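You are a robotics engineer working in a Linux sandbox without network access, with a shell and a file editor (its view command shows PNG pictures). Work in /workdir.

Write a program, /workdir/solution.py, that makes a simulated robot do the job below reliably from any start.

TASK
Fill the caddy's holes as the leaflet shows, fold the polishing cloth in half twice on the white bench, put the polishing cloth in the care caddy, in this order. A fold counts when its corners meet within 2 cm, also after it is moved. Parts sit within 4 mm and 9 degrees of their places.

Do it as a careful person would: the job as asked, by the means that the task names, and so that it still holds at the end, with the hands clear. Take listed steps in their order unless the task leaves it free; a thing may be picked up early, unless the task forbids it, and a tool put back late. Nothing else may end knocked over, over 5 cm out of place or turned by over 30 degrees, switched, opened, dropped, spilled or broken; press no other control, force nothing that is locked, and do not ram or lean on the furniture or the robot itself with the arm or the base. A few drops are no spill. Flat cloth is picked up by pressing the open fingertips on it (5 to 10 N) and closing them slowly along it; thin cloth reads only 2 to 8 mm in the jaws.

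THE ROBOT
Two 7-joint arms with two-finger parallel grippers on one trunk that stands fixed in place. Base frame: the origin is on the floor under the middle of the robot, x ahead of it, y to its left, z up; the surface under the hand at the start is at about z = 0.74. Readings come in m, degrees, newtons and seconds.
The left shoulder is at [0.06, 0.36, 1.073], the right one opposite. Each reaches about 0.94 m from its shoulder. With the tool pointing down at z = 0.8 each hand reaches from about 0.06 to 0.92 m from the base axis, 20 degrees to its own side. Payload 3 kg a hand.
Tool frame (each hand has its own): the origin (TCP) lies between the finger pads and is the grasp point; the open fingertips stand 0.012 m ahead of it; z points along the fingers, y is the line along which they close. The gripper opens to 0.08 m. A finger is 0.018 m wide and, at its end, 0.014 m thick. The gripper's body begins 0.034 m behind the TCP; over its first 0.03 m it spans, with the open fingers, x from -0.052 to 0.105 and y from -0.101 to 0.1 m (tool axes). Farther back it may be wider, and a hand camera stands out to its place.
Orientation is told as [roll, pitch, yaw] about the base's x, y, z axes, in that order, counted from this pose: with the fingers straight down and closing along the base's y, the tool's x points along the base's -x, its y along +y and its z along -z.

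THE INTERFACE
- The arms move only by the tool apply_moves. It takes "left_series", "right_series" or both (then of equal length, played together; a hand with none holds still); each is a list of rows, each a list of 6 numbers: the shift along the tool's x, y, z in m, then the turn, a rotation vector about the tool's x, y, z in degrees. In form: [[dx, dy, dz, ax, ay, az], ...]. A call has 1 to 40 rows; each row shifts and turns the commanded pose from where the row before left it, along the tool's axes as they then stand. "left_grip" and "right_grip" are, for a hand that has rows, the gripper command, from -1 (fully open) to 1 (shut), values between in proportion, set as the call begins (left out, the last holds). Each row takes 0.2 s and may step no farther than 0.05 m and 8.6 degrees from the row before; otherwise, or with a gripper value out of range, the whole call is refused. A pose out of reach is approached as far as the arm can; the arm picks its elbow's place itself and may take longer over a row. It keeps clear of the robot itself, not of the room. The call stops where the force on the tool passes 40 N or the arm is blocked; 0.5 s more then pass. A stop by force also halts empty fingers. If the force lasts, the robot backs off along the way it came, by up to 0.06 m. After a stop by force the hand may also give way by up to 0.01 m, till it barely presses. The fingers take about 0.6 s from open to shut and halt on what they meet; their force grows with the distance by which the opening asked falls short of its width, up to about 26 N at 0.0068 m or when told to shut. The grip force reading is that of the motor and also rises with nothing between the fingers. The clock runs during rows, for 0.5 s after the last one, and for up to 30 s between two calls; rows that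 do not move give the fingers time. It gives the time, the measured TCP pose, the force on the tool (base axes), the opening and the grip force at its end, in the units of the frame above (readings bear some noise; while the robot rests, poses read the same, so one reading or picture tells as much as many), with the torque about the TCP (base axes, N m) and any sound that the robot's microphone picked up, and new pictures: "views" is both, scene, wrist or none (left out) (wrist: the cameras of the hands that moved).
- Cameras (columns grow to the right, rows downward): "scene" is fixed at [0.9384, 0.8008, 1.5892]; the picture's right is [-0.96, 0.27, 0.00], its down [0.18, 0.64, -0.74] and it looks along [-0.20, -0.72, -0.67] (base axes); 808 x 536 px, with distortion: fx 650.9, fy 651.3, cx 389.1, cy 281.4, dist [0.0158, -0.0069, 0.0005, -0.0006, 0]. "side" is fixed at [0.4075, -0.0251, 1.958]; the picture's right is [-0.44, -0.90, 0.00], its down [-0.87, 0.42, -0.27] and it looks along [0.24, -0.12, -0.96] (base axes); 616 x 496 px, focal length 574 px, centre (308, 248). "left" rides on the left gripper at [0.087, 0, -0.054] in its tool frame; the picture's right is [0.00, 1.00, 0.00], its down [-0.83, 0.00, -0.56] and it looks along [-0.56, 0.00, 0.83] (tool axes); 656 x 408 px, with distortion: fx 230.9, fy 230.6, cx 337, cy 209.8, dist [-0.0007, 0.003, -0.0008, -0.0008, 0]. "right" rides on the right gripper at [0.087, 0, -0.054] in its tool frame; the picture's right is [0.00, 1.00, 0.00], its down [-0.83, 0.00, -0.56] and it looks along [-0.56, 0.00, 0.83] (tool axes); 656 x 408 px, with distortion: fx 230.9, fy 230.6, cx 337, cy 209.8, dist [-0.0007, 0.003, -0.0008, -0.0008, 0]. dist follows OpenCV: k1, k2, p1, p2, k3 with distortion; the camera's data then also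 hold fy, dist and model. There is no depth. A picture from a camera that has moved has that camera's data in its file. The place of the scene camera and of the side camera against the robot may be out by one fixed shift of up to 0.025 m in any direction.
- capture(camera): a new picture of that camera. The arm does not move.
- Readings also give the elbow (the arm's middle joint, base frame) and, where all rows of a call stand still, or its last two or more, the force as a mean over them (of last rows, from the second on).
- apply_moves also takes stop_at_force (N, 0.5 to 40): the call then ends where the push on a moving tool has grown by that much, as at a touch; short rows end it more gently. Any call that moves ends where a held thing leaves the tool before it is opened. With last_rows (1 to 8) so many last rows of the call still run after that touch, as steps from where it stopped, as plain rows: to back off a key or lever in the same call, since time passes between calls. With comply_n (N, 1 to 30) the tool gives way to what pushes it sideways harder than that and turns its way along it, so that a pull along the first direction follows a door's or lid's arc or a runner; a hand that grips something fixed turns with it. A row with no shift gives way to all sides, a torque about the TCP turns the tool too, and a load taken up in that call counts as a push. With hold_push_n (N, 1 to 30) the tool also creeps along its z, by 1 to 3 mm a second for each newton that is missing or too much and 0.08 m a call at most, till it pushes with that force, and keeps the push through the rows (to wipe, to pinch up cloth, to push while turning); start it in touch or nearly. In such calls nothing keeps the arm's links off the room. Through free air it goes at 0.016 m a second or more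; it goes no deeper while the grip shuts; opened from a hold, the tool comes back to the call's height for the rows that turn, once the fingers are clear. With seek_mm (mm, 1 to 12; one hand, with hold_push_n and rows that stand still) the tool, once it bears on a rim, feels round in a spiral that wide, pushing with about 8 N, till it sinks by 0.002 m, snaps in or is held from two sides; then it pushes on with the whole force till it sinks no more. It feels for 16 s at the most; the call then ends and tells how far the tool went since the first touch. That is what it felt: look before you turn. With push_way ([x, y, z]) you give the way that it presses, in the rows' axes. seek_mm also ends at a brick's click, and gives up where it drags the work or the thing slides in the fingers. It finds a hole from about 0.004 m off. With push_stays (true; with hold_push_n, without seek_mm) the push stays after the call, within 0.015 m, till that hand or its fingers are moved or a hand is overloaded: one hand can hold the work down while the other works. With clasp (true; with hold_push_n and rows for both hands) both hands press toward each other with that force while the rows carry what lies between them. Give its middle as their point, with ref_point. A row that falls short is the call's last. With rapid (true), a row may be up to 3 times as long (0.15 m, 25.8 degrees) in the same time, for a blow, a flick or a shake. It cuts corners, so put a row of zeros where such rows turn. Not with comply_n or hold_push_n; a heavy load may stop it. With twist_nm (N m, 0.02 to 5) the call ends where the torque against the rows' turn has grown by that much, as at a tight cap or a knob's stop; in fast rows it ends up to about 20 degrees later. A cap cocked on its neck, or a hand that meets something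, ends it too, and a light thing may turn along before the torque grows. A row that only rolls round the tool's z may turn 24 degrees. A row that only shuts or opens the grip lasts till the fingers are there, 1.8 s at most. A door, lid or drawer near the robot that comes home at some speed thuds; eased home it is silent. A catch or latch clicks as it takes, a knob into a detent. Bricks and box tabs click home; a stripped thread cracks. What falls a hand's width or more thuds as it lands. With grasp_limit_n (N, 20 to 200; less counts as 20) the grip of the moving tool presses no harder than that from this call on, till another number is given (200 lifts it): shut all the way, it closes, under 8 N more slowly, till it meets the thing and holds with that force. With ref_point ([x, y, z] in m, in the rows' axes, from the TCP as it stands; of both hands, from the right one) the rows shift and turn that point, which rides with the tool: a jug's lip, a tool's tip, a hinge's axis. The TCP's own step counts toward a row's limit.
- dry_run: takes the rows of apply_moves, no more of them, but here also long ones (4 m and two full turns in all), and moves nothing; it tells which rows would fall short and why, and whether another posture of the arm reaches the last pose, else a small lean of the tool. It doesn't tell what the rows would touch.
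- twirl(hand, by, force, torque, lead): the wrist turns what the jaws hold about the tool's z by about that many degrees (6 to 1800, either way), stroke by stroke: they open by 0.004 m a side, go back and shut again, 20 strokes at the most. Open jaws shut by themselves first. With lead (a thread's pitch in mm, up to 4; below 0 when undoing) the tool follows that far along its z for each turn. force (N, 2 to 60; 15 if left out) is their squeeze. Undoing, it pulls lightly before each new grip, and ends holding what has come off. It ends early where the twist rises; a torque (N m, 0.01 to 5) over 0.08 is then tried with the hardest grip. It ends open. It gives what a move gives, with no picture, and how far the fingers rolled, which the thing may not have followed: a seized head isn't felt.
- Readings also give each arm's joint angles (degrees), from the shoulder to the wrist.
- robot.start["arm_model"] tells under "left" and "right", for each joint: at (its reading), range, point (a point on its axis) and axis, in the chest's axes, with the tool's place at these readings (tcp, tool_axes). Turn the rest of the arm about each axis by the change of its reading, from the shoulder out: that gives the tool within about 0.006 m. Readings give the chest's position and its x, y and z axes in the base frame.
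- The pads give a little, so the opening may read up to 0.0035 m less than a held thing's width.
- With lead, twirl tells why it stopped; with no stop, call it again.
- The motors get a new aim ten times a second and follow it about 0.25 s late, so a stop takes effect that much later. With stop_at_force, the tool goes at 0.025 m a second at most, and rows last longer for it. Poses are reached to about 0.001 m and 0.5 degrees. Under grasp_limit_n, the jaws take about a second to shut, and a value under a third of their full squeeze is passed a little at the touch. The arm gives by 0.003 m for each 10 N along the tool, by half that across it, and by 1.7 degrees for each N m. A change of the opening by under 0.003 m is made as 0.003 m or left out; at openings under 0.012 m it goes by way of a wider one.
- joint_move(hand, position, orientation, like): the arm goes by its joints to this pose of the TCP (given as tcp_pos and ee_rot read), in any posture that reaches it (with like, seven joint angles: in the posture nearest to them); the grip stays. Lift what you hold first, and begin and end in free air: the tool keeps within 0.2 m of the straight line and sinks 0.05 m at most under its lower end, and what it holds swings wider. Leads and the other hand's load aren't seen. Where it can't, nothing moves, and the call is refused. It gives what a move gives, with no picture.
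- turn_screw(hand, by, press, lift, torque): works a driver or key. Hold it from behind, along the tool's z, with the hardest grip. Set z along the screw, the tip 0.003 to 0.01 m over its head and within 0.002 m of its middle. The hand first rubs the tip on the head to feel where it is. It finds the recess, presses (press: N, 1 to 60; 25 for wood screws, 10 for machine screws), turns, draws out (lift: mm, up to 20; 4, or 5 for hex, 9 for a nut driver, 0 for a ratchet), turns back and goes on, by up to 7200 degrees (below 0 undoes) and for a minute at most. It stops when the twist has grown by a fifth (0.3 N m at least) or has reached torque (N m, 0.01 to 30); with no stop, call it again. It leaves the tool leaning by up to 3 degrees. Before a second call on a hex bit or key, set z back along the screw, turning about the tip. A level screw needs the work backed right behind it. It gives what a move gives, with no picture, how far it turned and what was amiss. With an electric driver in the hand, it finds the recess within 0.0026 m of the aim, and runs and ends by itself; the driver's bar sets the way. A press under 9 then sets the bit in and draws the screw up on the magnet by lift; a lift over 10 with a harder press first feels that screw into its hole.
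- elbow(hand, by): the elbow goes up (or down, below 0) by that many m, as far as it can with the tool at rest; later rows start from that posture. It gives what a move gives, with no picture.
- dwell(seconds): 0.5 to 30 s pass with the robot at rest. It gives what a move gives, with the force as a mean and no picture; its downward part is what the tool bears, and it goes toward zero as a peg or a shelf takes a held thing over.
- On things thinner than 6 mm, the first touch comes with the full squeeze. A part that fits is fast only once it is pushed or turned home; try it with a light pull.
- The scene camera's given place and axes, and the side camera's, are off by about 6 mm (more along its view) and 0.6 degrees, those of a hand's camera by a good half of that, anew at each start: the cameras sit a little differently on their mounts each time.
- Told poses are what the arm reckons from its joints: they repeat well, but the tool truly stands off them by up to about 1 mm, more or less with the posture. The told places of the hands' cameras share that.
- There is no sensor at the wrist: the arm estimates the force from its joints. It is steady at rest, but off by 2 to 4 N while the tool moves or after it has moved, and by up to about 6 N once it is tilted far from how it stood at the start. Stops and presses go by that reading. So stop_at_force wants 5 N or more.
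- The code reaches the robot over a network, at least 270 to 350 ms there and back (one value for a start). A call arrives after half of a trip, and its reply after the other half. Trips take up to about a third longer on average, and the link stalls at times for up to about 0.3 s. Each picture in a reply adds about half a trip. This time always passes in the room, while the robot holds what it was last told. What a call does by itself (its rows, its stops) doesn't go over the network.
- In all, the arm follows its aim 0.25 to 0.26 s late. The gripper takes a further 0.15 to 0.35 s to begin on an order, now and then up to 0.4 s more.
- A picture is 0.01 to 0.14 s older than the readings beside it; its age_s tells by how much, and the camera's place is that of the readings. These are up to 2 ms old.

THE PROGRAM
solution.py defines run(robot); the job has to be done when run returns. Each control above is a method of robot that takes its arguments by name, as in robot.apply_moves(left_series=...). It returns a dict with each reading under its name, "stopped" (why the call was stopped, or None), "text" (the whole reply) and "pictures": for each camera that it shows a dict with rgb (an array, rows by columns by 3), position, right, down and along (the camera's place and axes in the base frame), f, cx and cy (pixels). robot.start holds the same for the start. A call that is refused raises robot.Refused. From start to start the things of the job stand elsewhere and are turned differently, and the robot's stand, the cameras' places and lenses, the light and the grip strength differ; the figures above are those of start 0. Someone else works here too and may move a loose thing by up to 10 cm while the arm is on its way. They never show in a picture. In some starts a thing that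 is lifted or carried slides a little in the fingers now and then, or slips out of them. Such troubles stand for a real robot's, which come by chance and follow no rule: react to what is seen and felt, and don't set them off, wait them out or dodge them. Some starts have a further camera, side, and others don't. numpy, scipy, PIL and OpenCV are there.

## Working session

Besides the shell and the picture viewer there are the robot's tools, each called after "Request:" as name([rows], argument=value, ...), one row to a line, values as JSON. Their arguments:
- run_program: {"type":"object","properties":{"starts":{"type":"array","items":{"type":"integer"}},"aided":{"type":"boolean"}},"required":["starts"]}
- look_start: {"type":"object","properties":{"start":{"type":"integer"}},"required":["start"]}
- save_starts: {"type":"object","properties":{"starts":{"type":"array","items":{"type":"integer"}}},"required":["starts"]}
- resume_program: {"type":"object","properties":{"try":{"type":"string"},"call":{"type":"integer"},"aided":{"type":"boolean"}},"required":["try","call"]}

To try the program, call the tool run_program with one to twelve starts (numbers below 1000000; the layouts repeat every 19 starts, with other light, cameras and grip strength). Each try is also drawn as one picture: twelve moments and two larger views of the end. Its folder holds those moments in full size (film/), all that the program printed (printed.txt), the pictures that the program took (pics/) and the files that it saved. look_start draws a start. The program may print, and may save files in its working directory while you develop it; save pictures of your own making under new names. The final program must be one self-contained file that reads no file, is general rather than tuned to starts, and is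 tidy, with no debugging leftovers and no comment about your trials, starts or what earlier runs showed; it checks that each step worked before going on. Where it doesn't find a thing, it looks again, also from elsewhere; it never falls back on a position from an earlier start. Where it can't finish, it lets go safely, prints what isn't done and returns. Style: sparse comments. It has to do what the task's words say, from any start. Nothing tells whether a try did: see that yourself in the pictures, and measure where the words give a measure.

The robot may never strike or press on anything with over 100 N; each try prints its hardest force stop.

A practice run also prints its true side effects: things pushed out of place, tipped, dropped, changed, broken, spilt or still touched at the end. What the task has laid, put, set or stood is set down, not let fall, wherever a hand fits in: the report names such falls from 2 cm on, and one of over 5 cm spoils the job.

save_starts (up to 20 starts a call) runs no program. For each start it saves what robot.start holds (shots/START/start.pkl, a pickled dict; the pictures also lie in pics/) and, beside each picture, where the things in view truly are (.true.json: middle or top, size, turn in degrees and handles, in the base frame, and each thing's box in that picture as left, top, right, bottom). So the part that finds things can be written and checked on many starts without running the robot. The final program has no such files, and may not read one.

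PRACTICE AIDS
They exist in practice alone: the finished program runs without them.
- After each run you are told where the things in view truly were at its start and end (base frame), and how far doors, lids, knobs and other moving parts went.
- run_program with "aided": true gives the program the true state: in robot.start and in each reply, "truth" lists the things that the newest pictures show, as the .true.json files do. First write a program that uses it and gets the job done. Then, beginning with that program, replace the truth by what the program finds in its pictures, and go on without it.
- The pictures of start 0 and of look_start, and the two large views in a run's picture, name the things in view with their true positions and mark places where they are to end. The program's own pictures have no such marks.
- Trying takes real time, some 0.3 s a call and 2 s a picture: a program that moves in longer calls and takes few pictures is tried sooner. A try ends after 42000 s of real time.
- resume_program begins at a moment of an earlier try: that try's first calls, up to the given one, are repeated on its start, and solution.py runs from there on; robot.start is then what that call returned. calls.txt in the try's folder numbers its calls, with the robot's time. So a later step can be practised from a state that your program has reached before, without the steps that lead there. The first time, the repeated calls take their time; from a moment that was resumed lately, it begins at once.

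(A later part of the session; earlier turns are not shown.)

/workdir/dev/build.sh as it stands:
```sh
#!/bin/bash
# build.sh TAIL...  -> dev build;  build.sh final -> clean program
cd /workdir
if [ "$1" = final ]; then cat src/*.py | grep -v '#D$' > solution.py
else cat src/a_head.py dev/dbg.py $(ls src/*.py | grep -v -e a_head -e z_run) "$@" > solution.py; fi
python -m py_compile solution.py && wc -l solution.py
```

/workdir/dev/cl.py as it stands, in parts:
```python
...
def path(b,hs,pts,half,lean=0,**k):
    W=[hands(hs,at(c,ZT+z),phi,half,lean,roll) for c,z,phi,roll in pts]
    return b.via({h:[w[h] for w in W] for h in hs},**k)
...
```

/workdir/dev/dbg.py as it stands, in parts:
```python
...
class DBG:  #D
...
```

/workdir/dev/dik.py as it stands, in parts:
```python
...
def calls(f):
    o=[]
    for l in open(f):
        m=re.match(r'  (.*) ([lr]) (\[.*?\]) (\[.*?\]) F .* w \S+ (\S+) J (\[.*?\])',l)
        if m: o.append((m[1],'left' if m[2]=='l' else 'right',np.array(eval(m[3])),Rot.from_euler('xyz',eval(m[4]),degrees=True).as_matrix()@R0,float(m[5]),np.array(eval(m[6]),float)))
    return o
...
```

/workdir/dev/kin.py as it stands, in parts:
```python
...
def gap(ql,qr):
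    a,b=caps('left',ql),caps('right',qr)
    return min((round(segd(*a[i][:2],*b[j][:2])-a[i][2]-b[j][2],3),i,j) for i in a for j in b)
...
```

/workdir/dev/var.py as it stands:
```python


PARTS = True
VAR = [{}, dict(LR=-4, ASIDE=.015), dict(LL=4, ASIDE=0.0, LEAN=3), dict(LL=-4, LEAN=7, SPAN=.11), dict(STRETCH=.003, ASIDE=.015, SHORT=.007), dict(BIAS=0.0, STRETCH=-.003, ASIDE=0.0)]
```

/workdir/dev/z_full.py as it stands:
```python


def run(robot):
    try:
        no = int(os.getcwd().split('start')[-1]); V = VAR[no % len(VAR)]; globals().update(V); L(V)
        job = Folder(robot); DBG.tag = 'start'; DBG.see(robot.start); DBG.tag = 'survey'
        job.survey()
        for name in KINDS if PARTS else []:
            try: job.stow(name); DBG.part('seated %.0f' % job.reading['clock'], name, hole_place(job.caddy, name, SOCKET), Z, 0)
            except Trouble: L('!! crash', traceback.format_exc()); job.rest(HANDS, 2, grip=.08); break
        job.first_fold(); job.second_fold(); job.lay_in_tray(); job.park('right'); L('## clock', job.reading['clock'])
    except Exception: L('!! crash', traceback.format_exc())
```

```bash
cd /workdir; cat dev/fake2.py dev/dbg.py dev/dik.py dev/kin.py dev/k1.py dev/k2.py dev/k3.py dev/rep.py; cat src/b3_cloth.py
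```

```text
# cloth phase on a joint-level stand-in with made-up outlines: python dev/fake2.py STARTS
import sys,pickle,os,numpy as np,importlib.util
sys.path.insert(0,'/workdir/dev')
from lay import truth
from k2 import step,nearest,fk,gap
src=open('/workdir/dev/fake.py').read(); exec(src[src.index('from scipy'):src.index('os.makedirs')].replace('n=int(sys.argv[1])',''))
sp=importlib.util.spec_from_file_location('s','/workdir/solution.py'); m=importlib.util.module_from_spec(sp); sp.loader.exec_module(m)
class G(F):
    def __init__(s): F.__init__(s); s.q={h:np.array(s.start[h+'_joint angles']) for h in m.HANDS}; s.bad={}
    def note(s,h):
        q=s.q[h]
        for k,b in (('j6',q[5]<12),('j5',abs(q[4])>155),('j4',q[3]>171 or q[3]<15),('j2',abs(q[1])>96),('j13',abs(q[[0,2]]).max()>155),('j7',not -200<q[6]<112)):
            if b: s.bad.setdefault(m.DBG.tag+' '+h[0],set()).add(k)
    def apply_moves(s,**k):
        for i in range(len(k.get('left_series') or k['right_series'])):
            r=F.apply_moves(s,**{a:(v[i:i+1] if 'series' in a else v) for a,v in k.items()}); r['clock']-=.8
            for h in m.HANDS:
                if h+'_series' in k: s.q[h]=step(h,s.q[h],np.array(r[h+'_tcp_pos']),Rot.from_euler('xyz',r[h+'_ee_rot'],degrees=True).as_matrix()@R0,2); s.note(h); r[h+'_joint angles']=s.q[h]
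            if i%3==0 and gap(s.q['left'],s.q['right'])[0]<.03: s.bad.setdefault(m.DBG.tag,set()).add('gap')
        if k.get('right_grip')==1 and len(k['right_series'])==3 and 'left_grip' not in k: r['right_grip_width']=.0036
        r['clock']+=.8; return r
    def joint_move(s,hand,position,orientation,like):
        s.q[hand]=nearest(hand,np.array(position),m.ori(orientation[2]),like); return s.r
def poly(C): return np.vstack([np.linspace(a,b,200) for a,b in zip(C,np.roll(C,-1,0))])
def rect(x0,x1,y0,y1): return poly(np.array([[x0,y1,m.FLAT],[x0,y0,m.FLAT],[x1,y0,m.FLAT],[x1,y1,m.FLAT]]))
for n in map(int,sys.argv[1:]):
    os.makedirs(f'/tmp/f_start{n}',exist_ok=True); os.chdir(f'/tmp/f_start{n}'); open('log.txt','w'); T=truth(n%19); st={'shift':0}
    def survey(j):
        st['j']=j; j.edge=T['white benchT']['top'][0]-.35; c=T['care caddy']; j.caddy=np.r_[c['centre'][:2],c['yaw']+90]; h=T['marker holder']; j.holder=np.r_[h['centre'][:2],h['yaw']+90]
        j.seated=list(m.KINDS); j.cloth=np.array(T['polishing cloth']['centre'])
    def outline(view,near,*a):
        j=st['j']; t=m.DBG.tag; e=j.edge; y=j.lane()
        if t=='flat': return poly(np.array(T['polishing cloth']['own_corners']))+st['shift'],.09
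        if t=='strip': return rect(e-.02,e+.284,y,y+.15),.044
        if t=='lift': x=j.pose('left')[0][0]; return rect(x+.02,x+.185,y,y+.15),.02
        return rect(j.cloth[0]-.075,j.cloth[0]+.075,j.cloth[1]-.075,j.cloth[1]+.075),.022
    drag=m.Folder.drag
    def d2(j,p,yaw,to,turn=0):
        if m.DBG.tag=='flat': st['shift']=st['shift']+to-p
        drag(j,p,yaw,to,turn)
    m.Folder.survey=survey; m.outline=outline; m.unmoved=lambda *a:True; m.PARTS=False; m.Folder.drag=d2; m.View=lambda *a:None; m.Folder.renew=lambda *a:None; m.VAR=[{}]
    g=G(); m.run(g); m.Folder.drag=drag
    L=open('log.txt').read(); print(n,'lane %.3f'%st['j'].lane(),{k:' '.join(v) for k,v in g.bad.items()},L[L.index('!! crash'):] if '!! crash' in L else L.split('\n')[-2])


import os, pickle, time, traceback  #D
np.set_printoptions(precision=4, suppress=True, linewidth=200)  #D
def L(*a): print(*a, file=open('log.txt', 'a'))  #D
def mm(v): return np.round(np.asarray(v) * 1000, 1).tolist()  #D
class DBG:  #D
    T = {}; rec = []; tag = ''  #D
    @staticmethod  #D
    def see(r):  #D
        for t in r.get('truth') or []: DBG.T[t['name'] + ('T' if 'top' in t else '')] = t  #D
        if r.get('pictures'):  #D
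            DBG.rec.append({'tag': DBG.tag, 'truth': dict(DBG.T), 'seen': [t['name'] for t in r.get('truth') or []], 'pics': {c: {k: v for k, v in p.items() if k != 'rgb'} for c, p in r['pictures'].items()}, **{k: v for k, v in r.items() if k.startswith(('left_', 'right_'))}})  #D
            pickle.dump(DBG.rec, open('rec.pkl', 'wb'))  #D
    @staticmethod  #D
    def call(r, rows):  #D
        DBG.see(r)  #D
        for h in rows: L(' ', DBG.tag, h[0], r[h + '_tcp_pos'], r[h + '_ee_rot'], 'F', r[h + '_contact_force'], 'w', r[h + '_grip_width'], r['clock'], 'J', np.round(r[h + '_joint angles']).astype(int).tolist(), '!! ' + r['stopped'] if r['stopped'] else '', [l for l in r['text'].split('\n') if 'sound' in l or 'heard' in l] or '')  #D
    @staticmethod  #D
    def true(name): return next(t for n, t in DBG.T.items() if all(w in n for w in name.split()) and ('holder' in name or 'holder' not in n) and 'centre' in t)  #D
    @staticmethod  #D
    def part(tag, name, foot, axis, q):  #D
        try: t = DBG.true(name); e = mm(foot + axis * height(name) / 2 - t['centre']), t['tilt']  #D
        except Exception: e = foot  #D
        L('#', tag, name, e, None if axis is None else round(axis[2], 2), round(q, 2))  #D
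    @staticmethod  #D
    def hole(name, p):  #D
        if DBG.T: t = DBG.true('caddy'); L('# hole', name, mm((p - hole_place((*t['centre'][:2], t['yaw'] + 90), name))[:2]))  #D
    @staticmethod  #D
    def place(name, p):  #D
        if DBG.T and p is not None: t = DBG.true(name); p = mm(p[:2] - t['centre'][:2]), round((p[2] - t['yaw']) % 180 - 90, 1)  #D
        L('# place', DBG.tag, name, p, round(float(DBG.box), 2))  #D
    @staticmethod  #D
    def edge(): return DBG.T['white benchT']['top'][0] - .35 if DBG.T else 0  #D
    @staticmethod  #D
    def cloth(tag, seen=None, origin=None):  #D
        mi = lambda v: str(np.round(np.asarray(v) * 1000).astype(int).tolist()).replace(' ', '')  #D
        T = DBG.T.get('polishing cloth')  #D
        if not T: return L('##', tag, '' if seen is None else mi(seen[:, :2]))  #D
        C = np.array(T['own_corners']); D = max(norm(a - c) for a in C for c in C)  #D
        if tag == 'flat': return L('## flat', mi((seen - C)[:, :2]))  #D
        if tag == 'strip': return L('## strip near', mi(C[[1, 2]] - seen[0]), 'far', mi(C[[0, 3]] - seen[3]), 'over', mi(DBG.edge() - C[[1, 2], 0]), 'seen', mi((seen - seen[0])[1:, :2]), mi(seen[0, 1]))  #D
        L('##', tag, mi(C - (at(C[3], .741) if origin is None else origin)), T['top_z'], T['lies_open'], 'D', mi(D))  #D
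import numpy as np,re,glob,sys
from kin import *
def jac(h,q):
    p,R,P,A=fk(h,q); return p,R,np.vstack([np.cross(A,p-P).T,A.T])
def step(h,q,p1,R1,n=40,k=0.0,home=None,W=np.ones(7),damp=1e-4):
    p0,R0_,_=jac(h,q); w=Rot.from_matrix(R1@R0_.T).as_rotvec(); q=np.array(q,float); lo,hi=np.array(M[h]['range']).T
    for i in range(1,n+4):
        u=min(i/n,1); p,R,J=jac(h,q); e=np.r_[p0+(p1-p0)*u-p,Rot.from_matrix(Rot.from_rotvec(w*u).as_matrix()@R0_@R.T).as_rotvec()]
        Jp=(W[:,None]*J.T)@np.linalg.inv(J@(W[:,None]*J.T)+damp*np.eye(6)); d=Jp@e
        if k: d+=(np.eye(7)-Jp@J)@np.radians(home-q)*k
        q=np.clip(q+np.degrees(d),lo,hi)
    return q
def calls(f):
    o=[]
    for l in open(f):
        m=re.match(r'  (.*) ([lr]) (\[.*?\]) (\[.*?\]) F .* w \S+ (\S+) J (\[.*?\])',l)
        if m: o.append((m[1],'left' if m[2]=='l' else 'right',np.array(eval(m[3])),Rot.from_euler('xyz',eval(m[4]),degrees=True).as_matrix()@R0,float(m[5]),np.array(eval(m[6]),float)))
    return o
if __name__=='__main__':
  print({h:M[h]['range'] for h in ['left']}); print(np.round(M['left']['point'],3),np.round(M['left']['axis'],2),M['left']['at'])
  for s in (392,384,395):
    last={}
    for t,h,p,R,c,q in calls(f'/workdir/runs/023_start{s}/log.txt'):
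        if h in last and t in('lay','apart','strip','to scoop','low','upright','lift','arc') and abs(q-last[h]).max()>8:
            print(s,t,h[0],last[h].astype(int),'->',q.astype(int),'pinv',step(h,last[h],p,R).round().astype(int))
        last[h]=q
import numpy as np, pickle
from scipy.spatial.transform import Rotation as Rot
from scipy.optimize import least_squares
M=pickle.load(open('/workdir/shots/0/start.pkl','rb'))['arm_model']
R0=np.diag([-1.,1,-1]); Z=np.array([0,0,1.]); CH=np.array([0,0,1.073])
def fk(h,q):
    m=M[h]; R=np.eye(3); t=np.zeros(3); P=[];A=[]
    for a,p,d in zip(np.array(m['axis']),np.array(m['point']),np.radians(np.array(q)-m['at'])):
        P.append(R@p+t+CH); A.append(R@a)
        Q=Rot.from_rotvec(a/np.linalg.norm(a)*d).as_matrix(); t=R@(p-Q@p)+t; R=R@Q
    return R@m['tcp']+t+CH,R@np.array(m['tool_axes']).T,np.array(P),np.array(A)
def ik(h,p,R,q0,w=0.0003):
    lo,hi=np.array(M[h]['range']).T; home=np.array([0,0,0,125,0,60,0.]); wt=np.array([.3,0,1,0,1,0,0])
    def f(q):
        a,B,_,_=fk(h,q); return np.r_[(a-p)*10,Rot.from_matrix(B@R.T).as_rotvec()*2,(q-home)*wt*w]
    q=least_squares(f,np.clip(q0,lo+1,hi-1),bounds=(lo,hi)).x
    return q,np.linalg.norm(fk(h,q)[0]-p)
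def ori(yaw=0,lean=0,roll=0): return Rot.from_euler('xyz',[roll,-lean,yaw],degrees=True).as_matrix()@R0
def about(ax,deg): return Rot.from_rotvec(np.array(ax)/np.linalg.norm(ax)*np.radians(deg)).as_matrix()
def dirv(a): return np.array([np.cos(np.radians(a)),np.sin(np.radians(a)),0])
def segd(a,b,c,d):
    u=np.linspace(0,1,15)[:,None]; return np.linalg.norm((a+(b-a)*u)[:,None]-(c+(d-c)*u)[None],axis=2).min()
def caps(h,q):
    p,R,P,A=fk(h,q); z=R[:,2]
    return {'up':(P[0],P[2],.07),'fore':(P[3],P[4],.065),'w6':(P[4],p-z*.207,.05),'w7':(p-z*.25,p-z*.11,.046)}
def gap(ql,qr):
    a,b=caps('left',ql),caps('right',qr)
    return min((round(segd(*a[i][:2],*b[j][:2])-a[i][2]-b[j][2],3),i,j) for i in a for j in b)
if __name__=='__main__':
    np.set_printoptions(precision=3,suppress=True,linewidth=200)
    print(fk('left',[98,21,-52,172,0,-32,-40])[0],fk('right',[32,16,15,141,-109,19,58])[0],gap([98,21,-52,172,0,-32,-40],[32,16,15,141,-109,19,58]),gap([88,24,-43,169,0,-33,-41],[31,23,15,137,-115,19,62]))
    for al in (-20,-35):
      for xe,y in [(.3,.05),(.35,.05),(.35,.2),(.4,.2),(.5,.05),(.5,.2)]:
        d=dirv(al); s=dirv(al+90); A=np.array([xe-.02,y,.75]); out=[]
        ql,qr=np.array([0,0,0,125,0,60,-60.]),np.array([40,0,0,125,0,60,-60.])
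        for nm,pr,Rr,pl,Rl in [('lay',A+d*.28+s*.145,ori(al+180),A+d*.02+s*.145,ori(al)),
            ('scoop',A-d*.01,about(s,-30)@ori(al+90),A+d*.025+s*.135,ori(al-90)),
            ('top',A+d*.1+Z*.15+s*.008,ori(al+90),A+d*.1+s*.135+Z*.15,ori(al-90)),
            ('land',A+d*.24+s*.008,ori(al+90),A+d*.24+s*.135,ori(al-90))]:
            ql,e1=ik('left',pl,Rl,ql); qr,e2=ik('right',pr,Rr,qr)
            print(al,xe,y,nm,ql.round().astype(int),qr.round().astype(int),round(e1+e2,3),gap(ql,qr))
import numpy as np,sys
from dik import *
from kin import about as ab
np.set_printoptions(linewidth=200)
X,Y=np.eye(3)[:2]
def side(h,roll=0,lean=0): return ab(Y,-roll)@ori(90 if h=='right' else -90,lean)
def tips(p,R): return p-.012*R[:,2],R
def way(h,e,y,lean,roll=28):
    R=side(h,roll,lean); a=R[:,1]*np.sign(R[0,1]); st=lambda o,z,w=.08:tips(np.array([e-.008-o,y,.7415+z])+a*w/2,R)
    U=side(h,0,lean); s=np.array([e-.008,y,.7415])
    return [st(.035,.08),st(.035,-.005),st(.022,-.025),st(0,.003),st(0,.003,0),tips(s+Z*.007,side(h,roll/2,lean)),tips(s+Z*.007,U)]+[tips(s+X*u+Z*z,U) for u,z in [(.005,.058),(.038,.124),(.07,.133),(.16,.116),(.23,.06),(.27,.01),(.27,.14)]]
def swivel(h,q,deg):
    q=np.array(q,float); p,R,_,_=fk(h,q)
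    for i in range(int(abs(deg)/2)):
        J=jac(h,q)[2]; n=np.linalg.svd(J)[2][-1]; P=fk(h,q)[2]; ax=P[4]-P[0]; ax/=np.linalg.norm(ax); t=np.cross(ax,P[3]-P[0])
        d=(fk(h,q+n*.01)[2][3]-P[3])@t/(t@t)/np.radians(.01)
        q=step(h,q+n*2*np.sign(deg)/d,p,R,1)
    return q
def ready(h,p,R,deg):
    s=1 if h=='left' else -1
    q=step(h,[0,-5,0,125,0,60,0],np.array([.55,.36*s,1.06]),R); q=step(h,q,np.array(p),R)
    a,b=swivel(h,q,deg),swivel(h,q,-deg); return a if fk(h,a)[2][3][1]*s>fk(h,b)[2][3][1]*s else b
def sim(h,q,W):
    Q=[]
    for p,R in W: q=step(h,q,p,R,12); Q.append(q)
    return np.array(Q)
if __name__=='__main__':
  for deg in (20,35,50,65):
    q0={h:ready(h,[.5,.25*s,.95],side(h),deg) for h,s in(('left',1),('right',-.6))}; print(deg,{h:q.round().astype(int).tolist() for h,q in q0.items()},[fk(h,q)[2][3].round(2) for h,q in q0.items()])
    for e,y in [(.31,.1),(.36,.1),(.36,.23),(.41,.1),(.41,.23),(.46,.1),(.46,.18),(.51,.12),(.51,.23)]:
        Q={'left':sim('left',q0['left'],way('left',e,y,0)),'right':sim('right',q0['right'],way('right',e,y-.116,8))}
        print(e,y,*['%s j6 %3d j5 %4d j4 %3d j2 %3d j13 %3d j7 %4d %4d |'%(h[0],Q[h][:,5].min(),abs(Q[h][:,4]).max(),Q[h][:,3].max(),abs(Q[h][:,1]).max(),abs(Q[h][:,[0,2]]).max(),Q[h][:,6].min(),Q[h][:,6].max()) for h in Q],min(gap(a,b) for a,b in zip(Q['left'][[6]*7+list(range(7,14))],Q['right'])))
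from k1 import *
def nearest(h,p,R,like):
    lo,hi=np.array(M[h]['range']).T; like=np.array(like,float)
    def f(q):
        a,B,_,_=fk(h,q); return np.r_[(a-p)*10,Rot.from_matrix(B@R.T).as_rotvec()*2,(q-like)*1e-4]
    return least_squares(f,np.clip(like,lo+1,hi-1),bounds=(lo,hi)).x
def desc(Q): return 'j6 %3d j5 %4d j4 %3d %3d j2 %3d %3d j13 %3d j7 %4d %4d |'%(Q[:,5].min(),abs(Q[:,4]).max(),Q[:,3].min(),Q[:,3].max(),Q[:,1].min(),Q[:,1].max(),abs(Q[:,[0,2]]).max(),Q[:,6].min(),Q[:,6].max())
if __name__=='__main__':
 for like in ([-10,35,45,145,-100,35,20],[-25,45,60,145,-100,45,10],[-40,55,70,145,-100,55,0]):
  print(like)
  for e,y in [(.31,.1),(.36,.1),(.36,.23),(.41,.23),(.46,.1),(.51,.12),(.51,.23)]:
    W={'left':way('left',e,y,0),'right':way('right',e,y-.116,4)}
    q0={h:nearest(h,*W[h][0],np.add(like,[35,0,-20,0,0,0,0] if h=='right' else 0)) for h in W}; Q={h:sim(h,q0[h],W[h]) for h in W}
    print(e,y,*[desc(Q[h]) for h in Q],*min(gap(a,b) for a,b in zip(Q['left'][[6]*7+list(range(7,14))],Q['right'])),*[fk(h,Q[h][4])[2][3].round(2) for h in Q])
  print({h:q.round().astype(int).tolist() for h,q in q0.items()})
from k2 import *
def way2(h,e,y,lean,roll=28):
    R=side(h,roll,lean); a=R[:,1]*np.sign(R[0,1]); st=lambda o,z,w=.08:tips(np.array([e-.008-o,y,.7415+z])+a*w/2,R)
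    s=np.array([e-.008,y,.7415])
    return [st(.03,.08),st(.03,-.005),st(.022,-.025),st(0,.003),st(0,.003,0)]+[tips(s+X*u+Z*z,side(h,roll*r,lean)) for u,z,r in [(.001,.023,.9),(.005,.058,.7),(.016,.095,.4),(.038,.124,.15),(.07,.133,0),(.16,.116,0),(.23,.06,0),(.27,.01,0),(.27,.14,0)]]
for P,likes in (({'left':([.5,.48,1.06],-60),'right':([.5,-.48,1.06],60)},([-80,40,80,137,-50,75,-70],[-85,55,85,137,-60,85,-70])),({'left':([.5,.3,1.],-90),'right':([.5,-.12,1.],90)},([-60,40,80,137,-50,70,-60],[-60,55,80,137,-60,85,-50]))):
 for like in likes:
  q0={h:nearest(h,np.array(P[h][0]),ori(P[h][1]),like) for h in P}; print({h:q.round().astype(int).tolist() for h,q in q0.items()})
  for e,y in [(.31,.1),(.31,.17),(.36,.1),(.36,.23),(.36,.3),(.41,.23),(.46,.1),(.51,.12),(.51,.23)]:
    W={'left':way2('left',e,y,5),'right':way2('right',e,y-.116,5)}
    Q={h:sim(h,q0[h],W[h]) for h in W}
    print(e,y,*[desc(Q[h]) for h in Q],*min(gap(a,b) for a,b in zip(Q['left'],Q['right'])),round(max(np.linalg.norm(fk(h,q)[0]-w[0]) for h in Q for q,w in zip(Q[h],W[h])),3))
# rep.py RUN [starts]: short report; stops after the second "short"/stall
import sys,glob,re
run=sys.argv[1]; W=int(sys.argv[2]) if len(sys.argv)>2 else 150
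for d in [f'/workdir/runs/{run}_start{s}' for s in sys.argv[3:]] or sorted(glob.glob(f'/workdir/runs/{run}_start*')):
    L=open(d+'/log.txt').read().split('\n'); n=int(d.split('start')[-1]); print('==',n,'L%d'%(n%19),L[0][:W] if L[0].startswith('{') else ''); bad=0; probes=0
    for i,l in enumerate(L):
        if l.startswith('# probe'): probes+= not re.search(r' 0 0 ',l)
        if l.startswith('!! crash'): print('CRASH',[x.strip()[:120] for x in L[i:i+30] if re.match(r'\S*(Trouble|Error|Refused)',x)][:1],[x.strip()[-30:] for x in L[i:i+14] if 'File' in x][-1:],'probes',probes)
        elif l.startswith('!! short') or ('!! stopped' in l and 'changed by' not in l):
            bad+=1
            if bad<3: print(l[:W] if l[0]=='!' else ' '.join(l.split()[:2])+l[l.index(' w '):][:W])
        elif bad<3 and (l.startswith(('##','# over','# scooped','# pinch','# note')) or re.match(r'# held \[\S+, \S+\]$',l)): print(l[:W].lstrip('# '))


def outline(view, near, z=FLAT, reach=0.26):
    """Border points of the cloth around a spot, seen from above, and its area; no points if it is not there."""
    cell = 0.001
    span = np.arange(-reach, reach, cell)
    points = at(near, z) + grid(span, span, [0.0])[:, :, 0]
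    uv = view.project(points)
    tone = sample(view.tone, uv)
    green = (tone[..., 0] < -0.13) & (tone[..., 1] < 0.15 - 0.2 * tone[..., 0]) & (tone[..., 1] > -0.25) & view.sees(uv)
    green = cv2.morphologyEx(np.uint8(green), cv2.MORPH_OPEN, np.ones((2, 2), np.uint8), anchor=(0, 0))
    border = max(cv2.findContours(green, cv2.RETR_EXTERNAL, cv2.CHAIN_APPROX_NONE)[0], key=cv2.contourArea, default=np.zeros((0, 1, 2), int))
    return points[border[:, 0, 1], border[:, 0, 0]], cv2.contourArea(border) * cell ** 2 if len(border) else 0.0


def rough_cloth(views):
    """Middle of the cloth, or None."""
    points = grid(np.arange(0.25, 0.95, 0.005), np.arange(-0.6, 0.6, 0.005), [FLAT])[:, :, 0]
    cover = cv2.GaussianBlur(from_above(views, lambda v: v.like("cloth"), points)[0], (0, 0), 12)
    return points[np.unravel_index(cover.argmax(), cover.shape)] if cover.max() > 0.15 else None


def corner(border, toward):
    """The corner that points to that bearing, where the two edges beside it meet."""
    tip = border[(border @ heading(toward)).argmax()]
    gap, side = norm(border - tip), (border - tip) @ heading(toward + 90)
    normals, offsets = [], []
    for sign in (-1, 1):
        edge = border[(gap > 0.006) & (gap < 0.03) & (sign * side > 0), :2]
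        if len(edge) < 8:
            return tip
        normals.append(np.linalg.svd(edge - edge.mean(0), full_matrices=False)[2][1])
        offsets.append(normals[-1] @ edge.mean(0))
    meet = at(np.linalg.lstsq(normals, offsets, rcond=None)[0], tip[2])
    return meet if norm(meet - tip) < 0.006 else tip


def corners(border, yaw):
    """Near-left, near-right, far-right and far-left corner of a cloth that lies roughly along that bearing."""
    turned = cv2.minAreaRect(np.float32(border[:, :2]))[2]
    yaw += (turned - yaw + 45) % 90 - 45
    return np.array([corner(border, yaw + a) for a in (135, 225, 315, 45)])


def unmoved(view, border):
    """Whether the cloth's border near this camera is still where it was."""
    near = norm(border - view.given) < 0.22
    border, out = border[near], unit(border[near] - border.mean(0)) * 0.005
    inner, outer = view.project(border - out), view.project(border + out)
    step = (sample(view.tone, outer) - sample(view.tone, inner))[view.sees(inner) & view.sees(outer), 0]
    return len(step) > 50 and (step > 0.12).mean() > 0.6
```

```bash
cd /workdir; cat dev/fake.py; python - <<'E'
import re
s=open('dev/fake2.py').read()
s=s.replace("if i%3==0 and gap(s.q['left'],s.q['right'])[0]<.03: s.bad.setdefault(m.DBG.tag,set()).add('gap')",
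"""if i%3==0:
                g_=gap(s.q['left'],s.q['right'])
                if g_[0]<.03:
                    s.g[m.DBG.tag]=min(s.g.get(m.DBG.tag,(1,)),g_)""").replace("s.bad={}","s.bad={}; s.g={}").replace("in g.bad.items()},","in g.bad.items()},{k:(float(v[0]),*v[1:]) for k,v in g.g.items()},")
open('dev/fake2.py','w').write(s)
E
dev/build.sh dev/var.py dev/z_full.py; time python dev/fake2.py 0 1 6 12 16; grep -E "^  (ready|pinch|hoist|lay|apart)" /tmp/f_start0/log.txt | cut -c1-200 | tail -20
```

```text
# kinematic stand-in to catch programming errors: python dev/fake.py START
import sys,pickle,os,numpy as np,importlib.util
sys.path.insert(0,'/workdir/dev')
from lay import truth
from scipy.spatial.transform import Rotation as Rot
R0=np.diag([-1.,1,-1]); n=int(sys.argv[1])
class F:
    class Refused(Exception): pass
    def __init__(s):
        s.start=pickle.load(open(f'/workdir/shots/{n%19}/start.pkl','rb')); s.start['truth']=list(truth(n%19).values()); s.r=dict(s.start)
    def dry_run(s,**k):
        assert len(next(iter(k.values())))<=40; return {'text':'every row is in reach'}
    def apply_moves(s,**k):
        r=s.r=dict(s.r); r['stopped']=None; r['text']=''; r['pictures']={c:p for c,p in s.start['pictures'].items() if c in('left','right')} if k.get('views') else {}; ls={len(k[h+'_series']) for h in('left','right') if h+'_series' in k}; assert len(ls)==1 and 1<=min(ls)<=40,ls
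        for h in('left','right'):
            if h+'_series' not in k: continue
            p=np.array(r[h+'_tcp_pos']); R=Rot.from_euler('xyz',r[h+'_ee_rot'],degrees=True).as_matrix()@R0
            for w in k[h+'_series']:
                assert np.linalg.norm(w[:3])<=.05 and np.linalg.norm(w[3:])<=8.6
                p=p+R@w[:3]; R=R@Rot.from_rotvec(w[3:],degrees=True).as_matrix()
            r[h+'_tcp_pos']=p.round(4).tolist(); r[h+'_ee_rot']=Rot.from_matrix(R@R0).as_euler('xyz',degrees=True).round(1).tolist()
            if h+'_grip' in k: assert abs(k[h+'_grip'])<=1; r[h+'_grip_width']=max(.002,round((1-k[h+'_grip'])*.04,4))
        r['clock']+=.2*min(ls)+.8; return r
os.makedirs(f'/tmp/f_start{n}',exist_ok=True); os.chdir(f'/tmp/f_start{n}'); open('log.txt','w')
sp=importlib.util.spec_from_file_location('s','/workdir/solution.py'); m=importlib.util.module_from_spec(sp); sp.loader.exec_module(m); m.run(F())
print(''.join(l for l in open('log.txt') if len(sys.argv)>2 or not l.startswith(' ') or 'File' in l))
1350 solution.py
0 lane -0.001 {} {'hoist': (-0.028, 'fore', 'w7'), 'lay': (-0.019, 'fore', 'w7'), 'loose': (0.019, 'fore', 'w7')} ## clock 156.5999999999998
1 lane -0.018 {} {'hoist': (0.005, 'fore', 'w7'), 'lay': (0.015, 'fore', 'w7')} ## clock 158.1999999999997
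6 lane -0.020 {'tray r': 'j7', 'loose r': 'j7'} {'hoist': (-0.004, 'fore', 'w7'), 'lay': (0.004, 'fore', 'w7')} ## clock 161.5999999999995
12 lane -0.020 {'pinch l': 'j6'} {'hoist': (0.005, 'fore', 'w7'), 'lay': (0.016, 'fore', 'w7')} ## clock 158.59999999999968
16 lane 0.104 {} {'hoist': (-0.066, 'fore', 'w7'), 'lay': (-0.056, 'fore', 'w7'), 'loose': (-0.016, 'fore', 'w7'), 'apart': (0.013, 'fore', 'w6')} ## clock 172.19999999999914
  pinch l [0.6599, 0.3077, 0.7539] [0.0, 0.0, -82.8] F [0.0, 0.0, 0.0] w 0.028 34.59999999999995 J [15, 40, -9, 113, 13, 28, -86]  
  pinch r [0.693, 0.0477, 0.754] [-0.1, 0.0, 97.3] F [0.0, 0.0, 0.0] w 0.028 34.59999999999995 J [0, 82, 60, 64, -68, 68, -41]  
  pinch l [0.6599, 0.3077, 0.7539] [0.0, 0.0, -82.8] F [0.0, 0.0, 0.0] w 0.016 35.59999999999995 J [15, 40, -9, 113, 13, 28, -86]  
  pinch r [0.693, 0.0477, 0.754] [-0.1, 0.0, 97.3] F [0.0, 0.0, 0.0] w 0.016 35.59999999999995 J [0, 82, 60, 64, -68, 68, -41]  
  pinch l [0.6599, 0.3077, 0.7539] [0.0, 0.0, -82.8] F [0.0, 0.0, 0.0] w 0.002 37.19999999999996 J [15, 40, -9, 113, 13, 28, -86]  
  pinch r [0.693, 0.0477, 0.754] [-0.1, 0.0, 97.3] F [0.0, 0.0, 0.0] w 0.002 37.19999999999996 J [0, 82, 60, 64, -68, 68, -41]  
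  hoist l [0.66, 0.3076, 0.913] [0.0, 0.0, -82.8] F [0.0, 0.0, 0.0] w 0.002 39.199999999999974 J [18, 21, -14, 115, 7, 44, -83]  
  hoist r [0.693, 0.0477, 0.913] [0.0, 0.0, 97.2] F [0.0, 0.0, 0.0] w 0.002 39.199999999999974 J [-4, 69, 67, 67, -62, 79, -41]  
  hoist l [0.7237, 0.1744, 0.913] [0.0, 0.0, 179.8] F [0.0, 0.0, 0.0] w 0.002 43.20000000000002 J [11, 34, 5, 93, -4, 53, -162]  
  hoist r [0.4622, 0.1745, 0.913] [0.0, 0.0, -0.2] F [0.0, 0.0, 0.0] w 0.002 43.20000000000002 J [4, 52, 63, 96, -51, 65, 81]  
  lay l [0.724, 0.0095, 0.7615] [0.0, 0.0, -180.0] F [0.0, 0.0, 0.0] w 0.002 45.60000000000004 J [24, 61, 5, 69, -6, 50, -149]  
  lay r [0.462, 0.0095, 0.7615] [0.0, 0.0, 0.0] F [0.0, 0.0, 0.0] w 0.002 45.60000000000004 J [-13, 53, 52, 120, -66, 43, 84]  
  apart l [0.6639, 0.2894, 0.9816] [0.0, 0.0, -89.7] F [0.0, 0.0, 0.0] w 0.05 53.2000000000001 J [19, 16, -13, 112, 4, 53, -86]  
  apart r [0.5622, -0.0502, 1.0011] [0.0, 0.0, 90.3] F [0.0, 0.0, 0.0] w 0.05 53.2000000000001 J [-39, 55, 88, 110, -57, 77, -23]  
  ready r [0.4999, -0.12, 1.0003] [0.0, 0.2, 89.9] F [0.0, 0.0, 0.0] w 0.08 62.400000000000176 J [-59, 53, 98, 129, -55, 73, -22]  
  ready r [0.4999, -0.12, 1.0003] [0.0, 0.2, 89.9] F [0.0, 0.0, 0.0] w 0.08 62.400000000000176 J [-59, 53, 98, 129, -55, 73, -22]  
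  ready l [0.5002, 0.2998, 1.0] [0.0, 0.0, -89.8] F [0.0, 0.0, 0.0] w 0.08 65.0000000000002 J [22, -13, -14, 144, -4, 49, -79]  
  ready l [0.5002, 0.2998, 1.0] [0.0, 0.0, -89.8] F [0.0, 0.0, 0.0] w 0.08 65.0000000000002 J [22, -13, -14, 144, -4, 49, -79]  
  ready r [0.4998, -0.1198, 1.0003] [-0.2, 0.2, 89.9] F [0.0, 0.0, 0.0] w 0.08 118.80000000000067 J [-60, 48, 98, 129, -52, 70, -24]  
  ready r [0.4998, -0.1198, 1.0003] [-0.2, 0.2, 89.9] F [0.0, 0.0, 0.0] w 0.08 118.80000000000067 J [-60, 48, 98, 129, -52, 70, -24]  
real	0m8.591s
user	0m8.282s
sys	0m0.154s
```

```bash
cd /workdir; for s in 392 384; do grep -E "^  (ready|pinch|hoist|lay|apart|flat)" runs/023_start$s/log.txt | sed 's/F \[.*\] w/w/' | cut -c1-170; done; python - <<'E'
import sys; sys.path.insert(0,'/workdir/dev')
from dik import *
for s in (392,384,395):
    last={}
    for t,h,p,R,c,q in calls(f'/workdir/runs/023_start{s}/log.txt'):
        last[h]=q
        if t in('hoist','lay','pinch') and h=='right' and len(last)==2: print(s,t,gap(last['left'],last['right']))
E
```

```text
  flat r [0.504, 0.1041, 1.0427] [-0.4, 20.4, 179.7] w 0.08 237.9 J [39, 12, 11, 112, -25, 45, -115]  
  pinch r [0.4969, -0.0317, 0.9118] [0.0, 0.3, 89.7] w 0.04 242.8 J [37, 13, 0, 128, 0, 40, -53]  
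  pinch l [0.4994, 0.2485, 0.9119] [0.3, 0.0, -90.6] w 0.04 246.5 J [19, 0, -5, 146, 0, 34, -76]  
  pinch l [0.4982, 0.2394, 0.804] [-0.1, 0.2, -90.6] w 0.04 248.4 J [19, 17, -3, 145, 2, 18, -77]  
  pinch r [0.4968, -0.0225, 0.8033] [0.0, 0.0, 89.7] w 0.04 248.4 J [38, 27, -1, 126, 1, 27, -53]  
  pinch l [0.5001, 0.2392, 0.7547] [-0.3, -0.3, -90.6] w 0.04 250.2 J [17, 26, -1, 143, 4, 12, -78]  
  pinch r [0.4967, -0.022, 0.755] [0.1, 0.0, 89.2] w 0.04 250.2 J [38, 34, 0, 124, 1, 22, -52]  
  pinch l [0.5003, 0.2392, 0.7534] [-0.1, -0.2, -90.6] w 0.0399 251.8 J [17, 26, -1, 143, 4, 11, -78]  
  pinch r [0.4974, -0.0217, 0.7538] [0.0, 0.0, 89.2] w 0.04 251.8 J [38, 34, 0, 124, 1, 22, -52]  
  pinch l [0.5009, 0.2393, 0.7533] [-0.1, 0.0, -90.6] w 0.0277 253.6 J [17, 26, -1, 142, 4, 12, -78]  
  pinch r [0.4974, -0.0216, 0.7538] [-0.1, -0.1, 89.2] w 0.0275 253.6 J [38, 34, 0, 124, 1, 22, -52]  
  pinch l [0.5012, 0.239, 0.7533] [0.0, -0.2, -90.5] w 0.0152 255.4 J [17, 26, -1, 143, 4, 11, -78]  
  pinch r [0.4972, -0.0214, 0.7538] [-0.1, -0.3, 89.3] w 0.0149 255.4 J [38, 34, 0, 124, 1, 21, -52]  
  pinch l [0.5007, 0.2389, 0.7534] [0.0, -0.1, -90.5] w 0.002 259.1 J [17, 26, -1, 143, 3, 11, -78]  
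  pinch r [0.4975, -0.0214, 0.7538] [0.1, -0.1, 89.4] w 0.0019 259.1 J [38, 34, 0, 124, 1, 22, -52]  
  hoist l [0.5823, 0.1447, 0.9052] [-59.7, -0.2, -180.0] w 0.0021 266.0 J [40, 37, -3, 96, -42, 91, -126]  
  hoist r [0.319, 0.155, 0.9097] [0.2, -10.1, -0.1] w 0.002 266.0 J [64, 16, 0, 124, -16, 36, 77]  
  lay l [0.5813, -0.0106, 0.7593] [-0.2, -0.1, -179.9] w 0.002 269.6 J [20, 45, 16, 104, -20, 34, -132]  
  lay r [0.3174, -0.0104, 0.762] [-0.3, -9.9, 0.0] w 0.002 269.6 J [68, 24, -16, 149, -30, 3, 83]  
  lay l [0.5831, -0.0097, 0.7604] [-0.2, -0.1, -179.9] w 0.05 271.7 J [20, 45, 16, 103, -20, 35, -132]  
  lay r [0.3171, -0.0102, 0.7619] [-0.3, -9.9, 0.0] w 0.0502 271.7 J [68, 24, -16, 148, -30, 3, 83]  
  lay l [0.5826, -0.0088, 0.9001] [-0.2, -0.1, -179.9] w 0.05 273.8 J [15, 29, 22, 106, -14, 47, -136]  
  lay r [0.3167, -0.0112, 0.9025] [-0.3, -9.8, 0.0] w 0.0502 273.8 J [64, -3, -10, 153, -20, 26, 72]  
  apart l [0.5229, 0.2708, 0.9798] [-0.1, -0.2, -90.0] w 0.05 277.7 J [0, -6, 10, 140, 2, 46, -80]  
  apart r [0.4166, -0.111, 1.0016] [0.2, 0.0, 90.0] w 0.0502 277.7 J [76, -18, -40, 145, -15, 50, -44]  
  flat r [0.6631, 0.0753, 1.0425] [0.0, 19.9, 179.6] w 0.0799 230.6 J [24, 30, 17, 87, -27, 52, -127]  
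  pinch r [0.6704, -0.0645, 0.9114] [-0.1, 0.0, 87.4] w 0.04 235.2 J [20, 33, 6, 96, -4, 51, -59]  
  pinch l [0.6829, 0.215, 0.9124] [0.1, 0.1, -92.4] w 0.04 239.1 J [11, 26, 2, 107, -1, 47, -78]  
  pinch l [0.6818, 0.2063, 0.8035] [-0.2, -0.1, -92.7] w 0.04 240.9 J [12, 38, 2, 106, -2, 36, -78]  
  pinch r [0.6695, -0.0549, 0.8033] [-0.1, 0.0, 87.4] w 0.04 240.9 J [21, 44, 6, 95, -6, 41, -57]  
  pinch l [0.6824, 0.2062, 0.7559] [-0.1, -0.2, -92.7] w 0.04 242.7 J [12, 44, 2, 104, -2, 32, -77]  
  pinch r [0.6708, -0.0551, 0.7556] [-0.1, 0.0, 87.5] w 0.04 242.7 J [23, 50, 4, 93, -5, 38, -58]  
  pinch l [0.6827, 0.2061, 0.7539] [0.1, -0.1, -92.7] w 0.04 244.1 J [12, 44, 2, 104, -3, 32, -77]  
  pinch r [0.6707, -0.0547, 0.7542] [-0.1, 0.0, 87.4] w 0.04 244.1 J [23, 50, 4, 92, -5, 38, -58]  
  pinch l [0.683, 0.2059, 0.7539] [0.1, -0.1, -92.7] w 0.0265 246.1 J [12, 44, 2, 104, -3, 32, -77]  
  pinch r [0.6702, -0.0544, 0.7542] [-0.1, 0.0, 87.4] w 0.0266 246.1 J [23, 50, 4, 92, -5, 38, -58]  
  pinch l [0.6826, 0.2058, 0.7539] [0.2, -0.1, -92.7] w 0.0146 249.7 J [12, 44, 2, 104, -3, 32, -77]  
  pinch r [0.6707, -0.0546, 0.7542] [-0.2, 0.0, 87.1] w 0.0148 249.7 J [23, 50, 4, 92, -5, 38, -57]  
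  pinch l [0.6828, 0.2059, 0.7539] [0.3, 0.0, -92.6] w 0.002 252.2 J [12, 44, 2, 104, -3, 32, -77]  
  pinch r [0.6707, -0.0544, 0.7542] [-0.3, -0.1, 87.4] w 0.002 252.2 J [23, 50, 4, 93, -6, 38, -58]  
  hoist l [0.729, 0.1485, 0.9069] [-35.0, -0.2, 179.7] w 0.002 259.3 J [1, 55, 40, 70, -60, 92, -134]  
  hoist r [0.4668, 0.1547, 0.9097] [0.2, -9.7, 0.0] w 0.002 259.3 J [58, 27, -6, 108, -8, 40, 59]  
  lay l [0.7295, -0.0107, 0.7607] [-0.2, 0.1, -179.9] w 0.002 262.6 J [3, 76, 47, 59, -53, 64, -132]  
  lay r [0.466, -0.0116, 0.762] [-0.2, -10.0, 0.0] w 0.002 262.6 J [52, 32, -10, 132, -10, 10, 52]  
  lay l [0.7304, -0.0104, 0.762] [-0.1, 0.1, -179.8] w 0.0498 264.9 J [3, 76, 47, 59, -53, 64, -132]  
  lay r [0.4649, -0.01, 0.7621] [-0.2, -10.0, 0.0] w 0.0496 264.9 J [52, 32, -10, 132, -9, 10, 53]  
  lay l [0.7304, -0.0092, 0.9014] [-0.1, 0.0, -179.8] w 0.0498 266.9 J [-1, 64, 54, 63, -49, 74, -132]  
  lay r [0.4654, -0.011, 0.9021] [-0.2, -9.9, 0.0] w 0.0496 266.9 J [53, 11, -11, 135, -10, 27, 51]  
  apart l [0.6714, 0.2705, 0.9806] [0.1, 0.1, -90.1] w 0.0498 270.7 J [-42, 29, 56, 108, -28, 58, -64]  
  apart r [0.566, -0.1106, 1.0015] [0.0, -0.1, 90.2] w 0.0496 270.7 J [39, 7, -14, 120, 2, 53, -66]  
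392 pinch (np.float64(0.4), 'fore', 'w7')
392 pinch (np.float64(0.165), 'w6', 'w6')
392 pinch (np.float64(0.161), 'w6', 'w6')
392 pinch (np.float64(0.161), 'w6', 'w6')
392 pinch (np.float64(0.159), 'w6', 'w6')
392 pinch (np.float64(0.161), 'w6', 'w6')
392 pinch (np.float64(0.16), 'w6', 'w6')
392 hoist (np.float64(-0.029), 'fore', 'w7')
392 lay (np.float64(0.115), 'fore', 'w7')
392 lay (np.float64(0.112), 'fore', 'w7')
392 lay (np.float64(0.102), 'fore', 'w7')
384 pinch (np.float64(0.487), 'w7', 'w6')
384 pinch (np.float64(0.165), 'w6', 'w6')
384 pinch (np.float64(0.162), 'w6', 'w6')
384 pinch (np.float64(0.159), 'w6', 'w6')
384 pinch (np.float64(0.159), 'w6', 'w6')
384 pinch (np.float64(0.159), 'w6', 'w6')
384 pinch (np.float64(0.16), 'w6', 'w6')
384 hoist (np.float64(-0.028), 'fore', 'w7')
384 lay (np.float64(0.093), 'fore', 'w6')
384 lay (np.float64(0.093), 'fore', 'w6')
384 lay (np.float64(0.088), 'fore', 'w6')
395 pinch (np.float64(0.292), 'w7', 'w7')
395 pinch (np.float64(0.15), 'fore', 'w6')
395 pinch (np.float64(0.155), 'fore', 'w6')
395 pinch (np.float64(0.156), 'fore', 'w6')
395 pinch (np.float64(0.153), 'fore', 'w6')
395 pinch (np.float64(0.153), 'fore', 'w6')
395 pinch (np.float64(0.149), 'fore', 'w6')
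395 hoist (np.float64(-0.021), 'fore', 'w7')
395 lay (np.float64(0.083), 'fore', 'w7')
395 lay (np.float64(0.086), 'fore', 'w7')
395 lay (np.float64(0.067), 'fore', 'w7')
```

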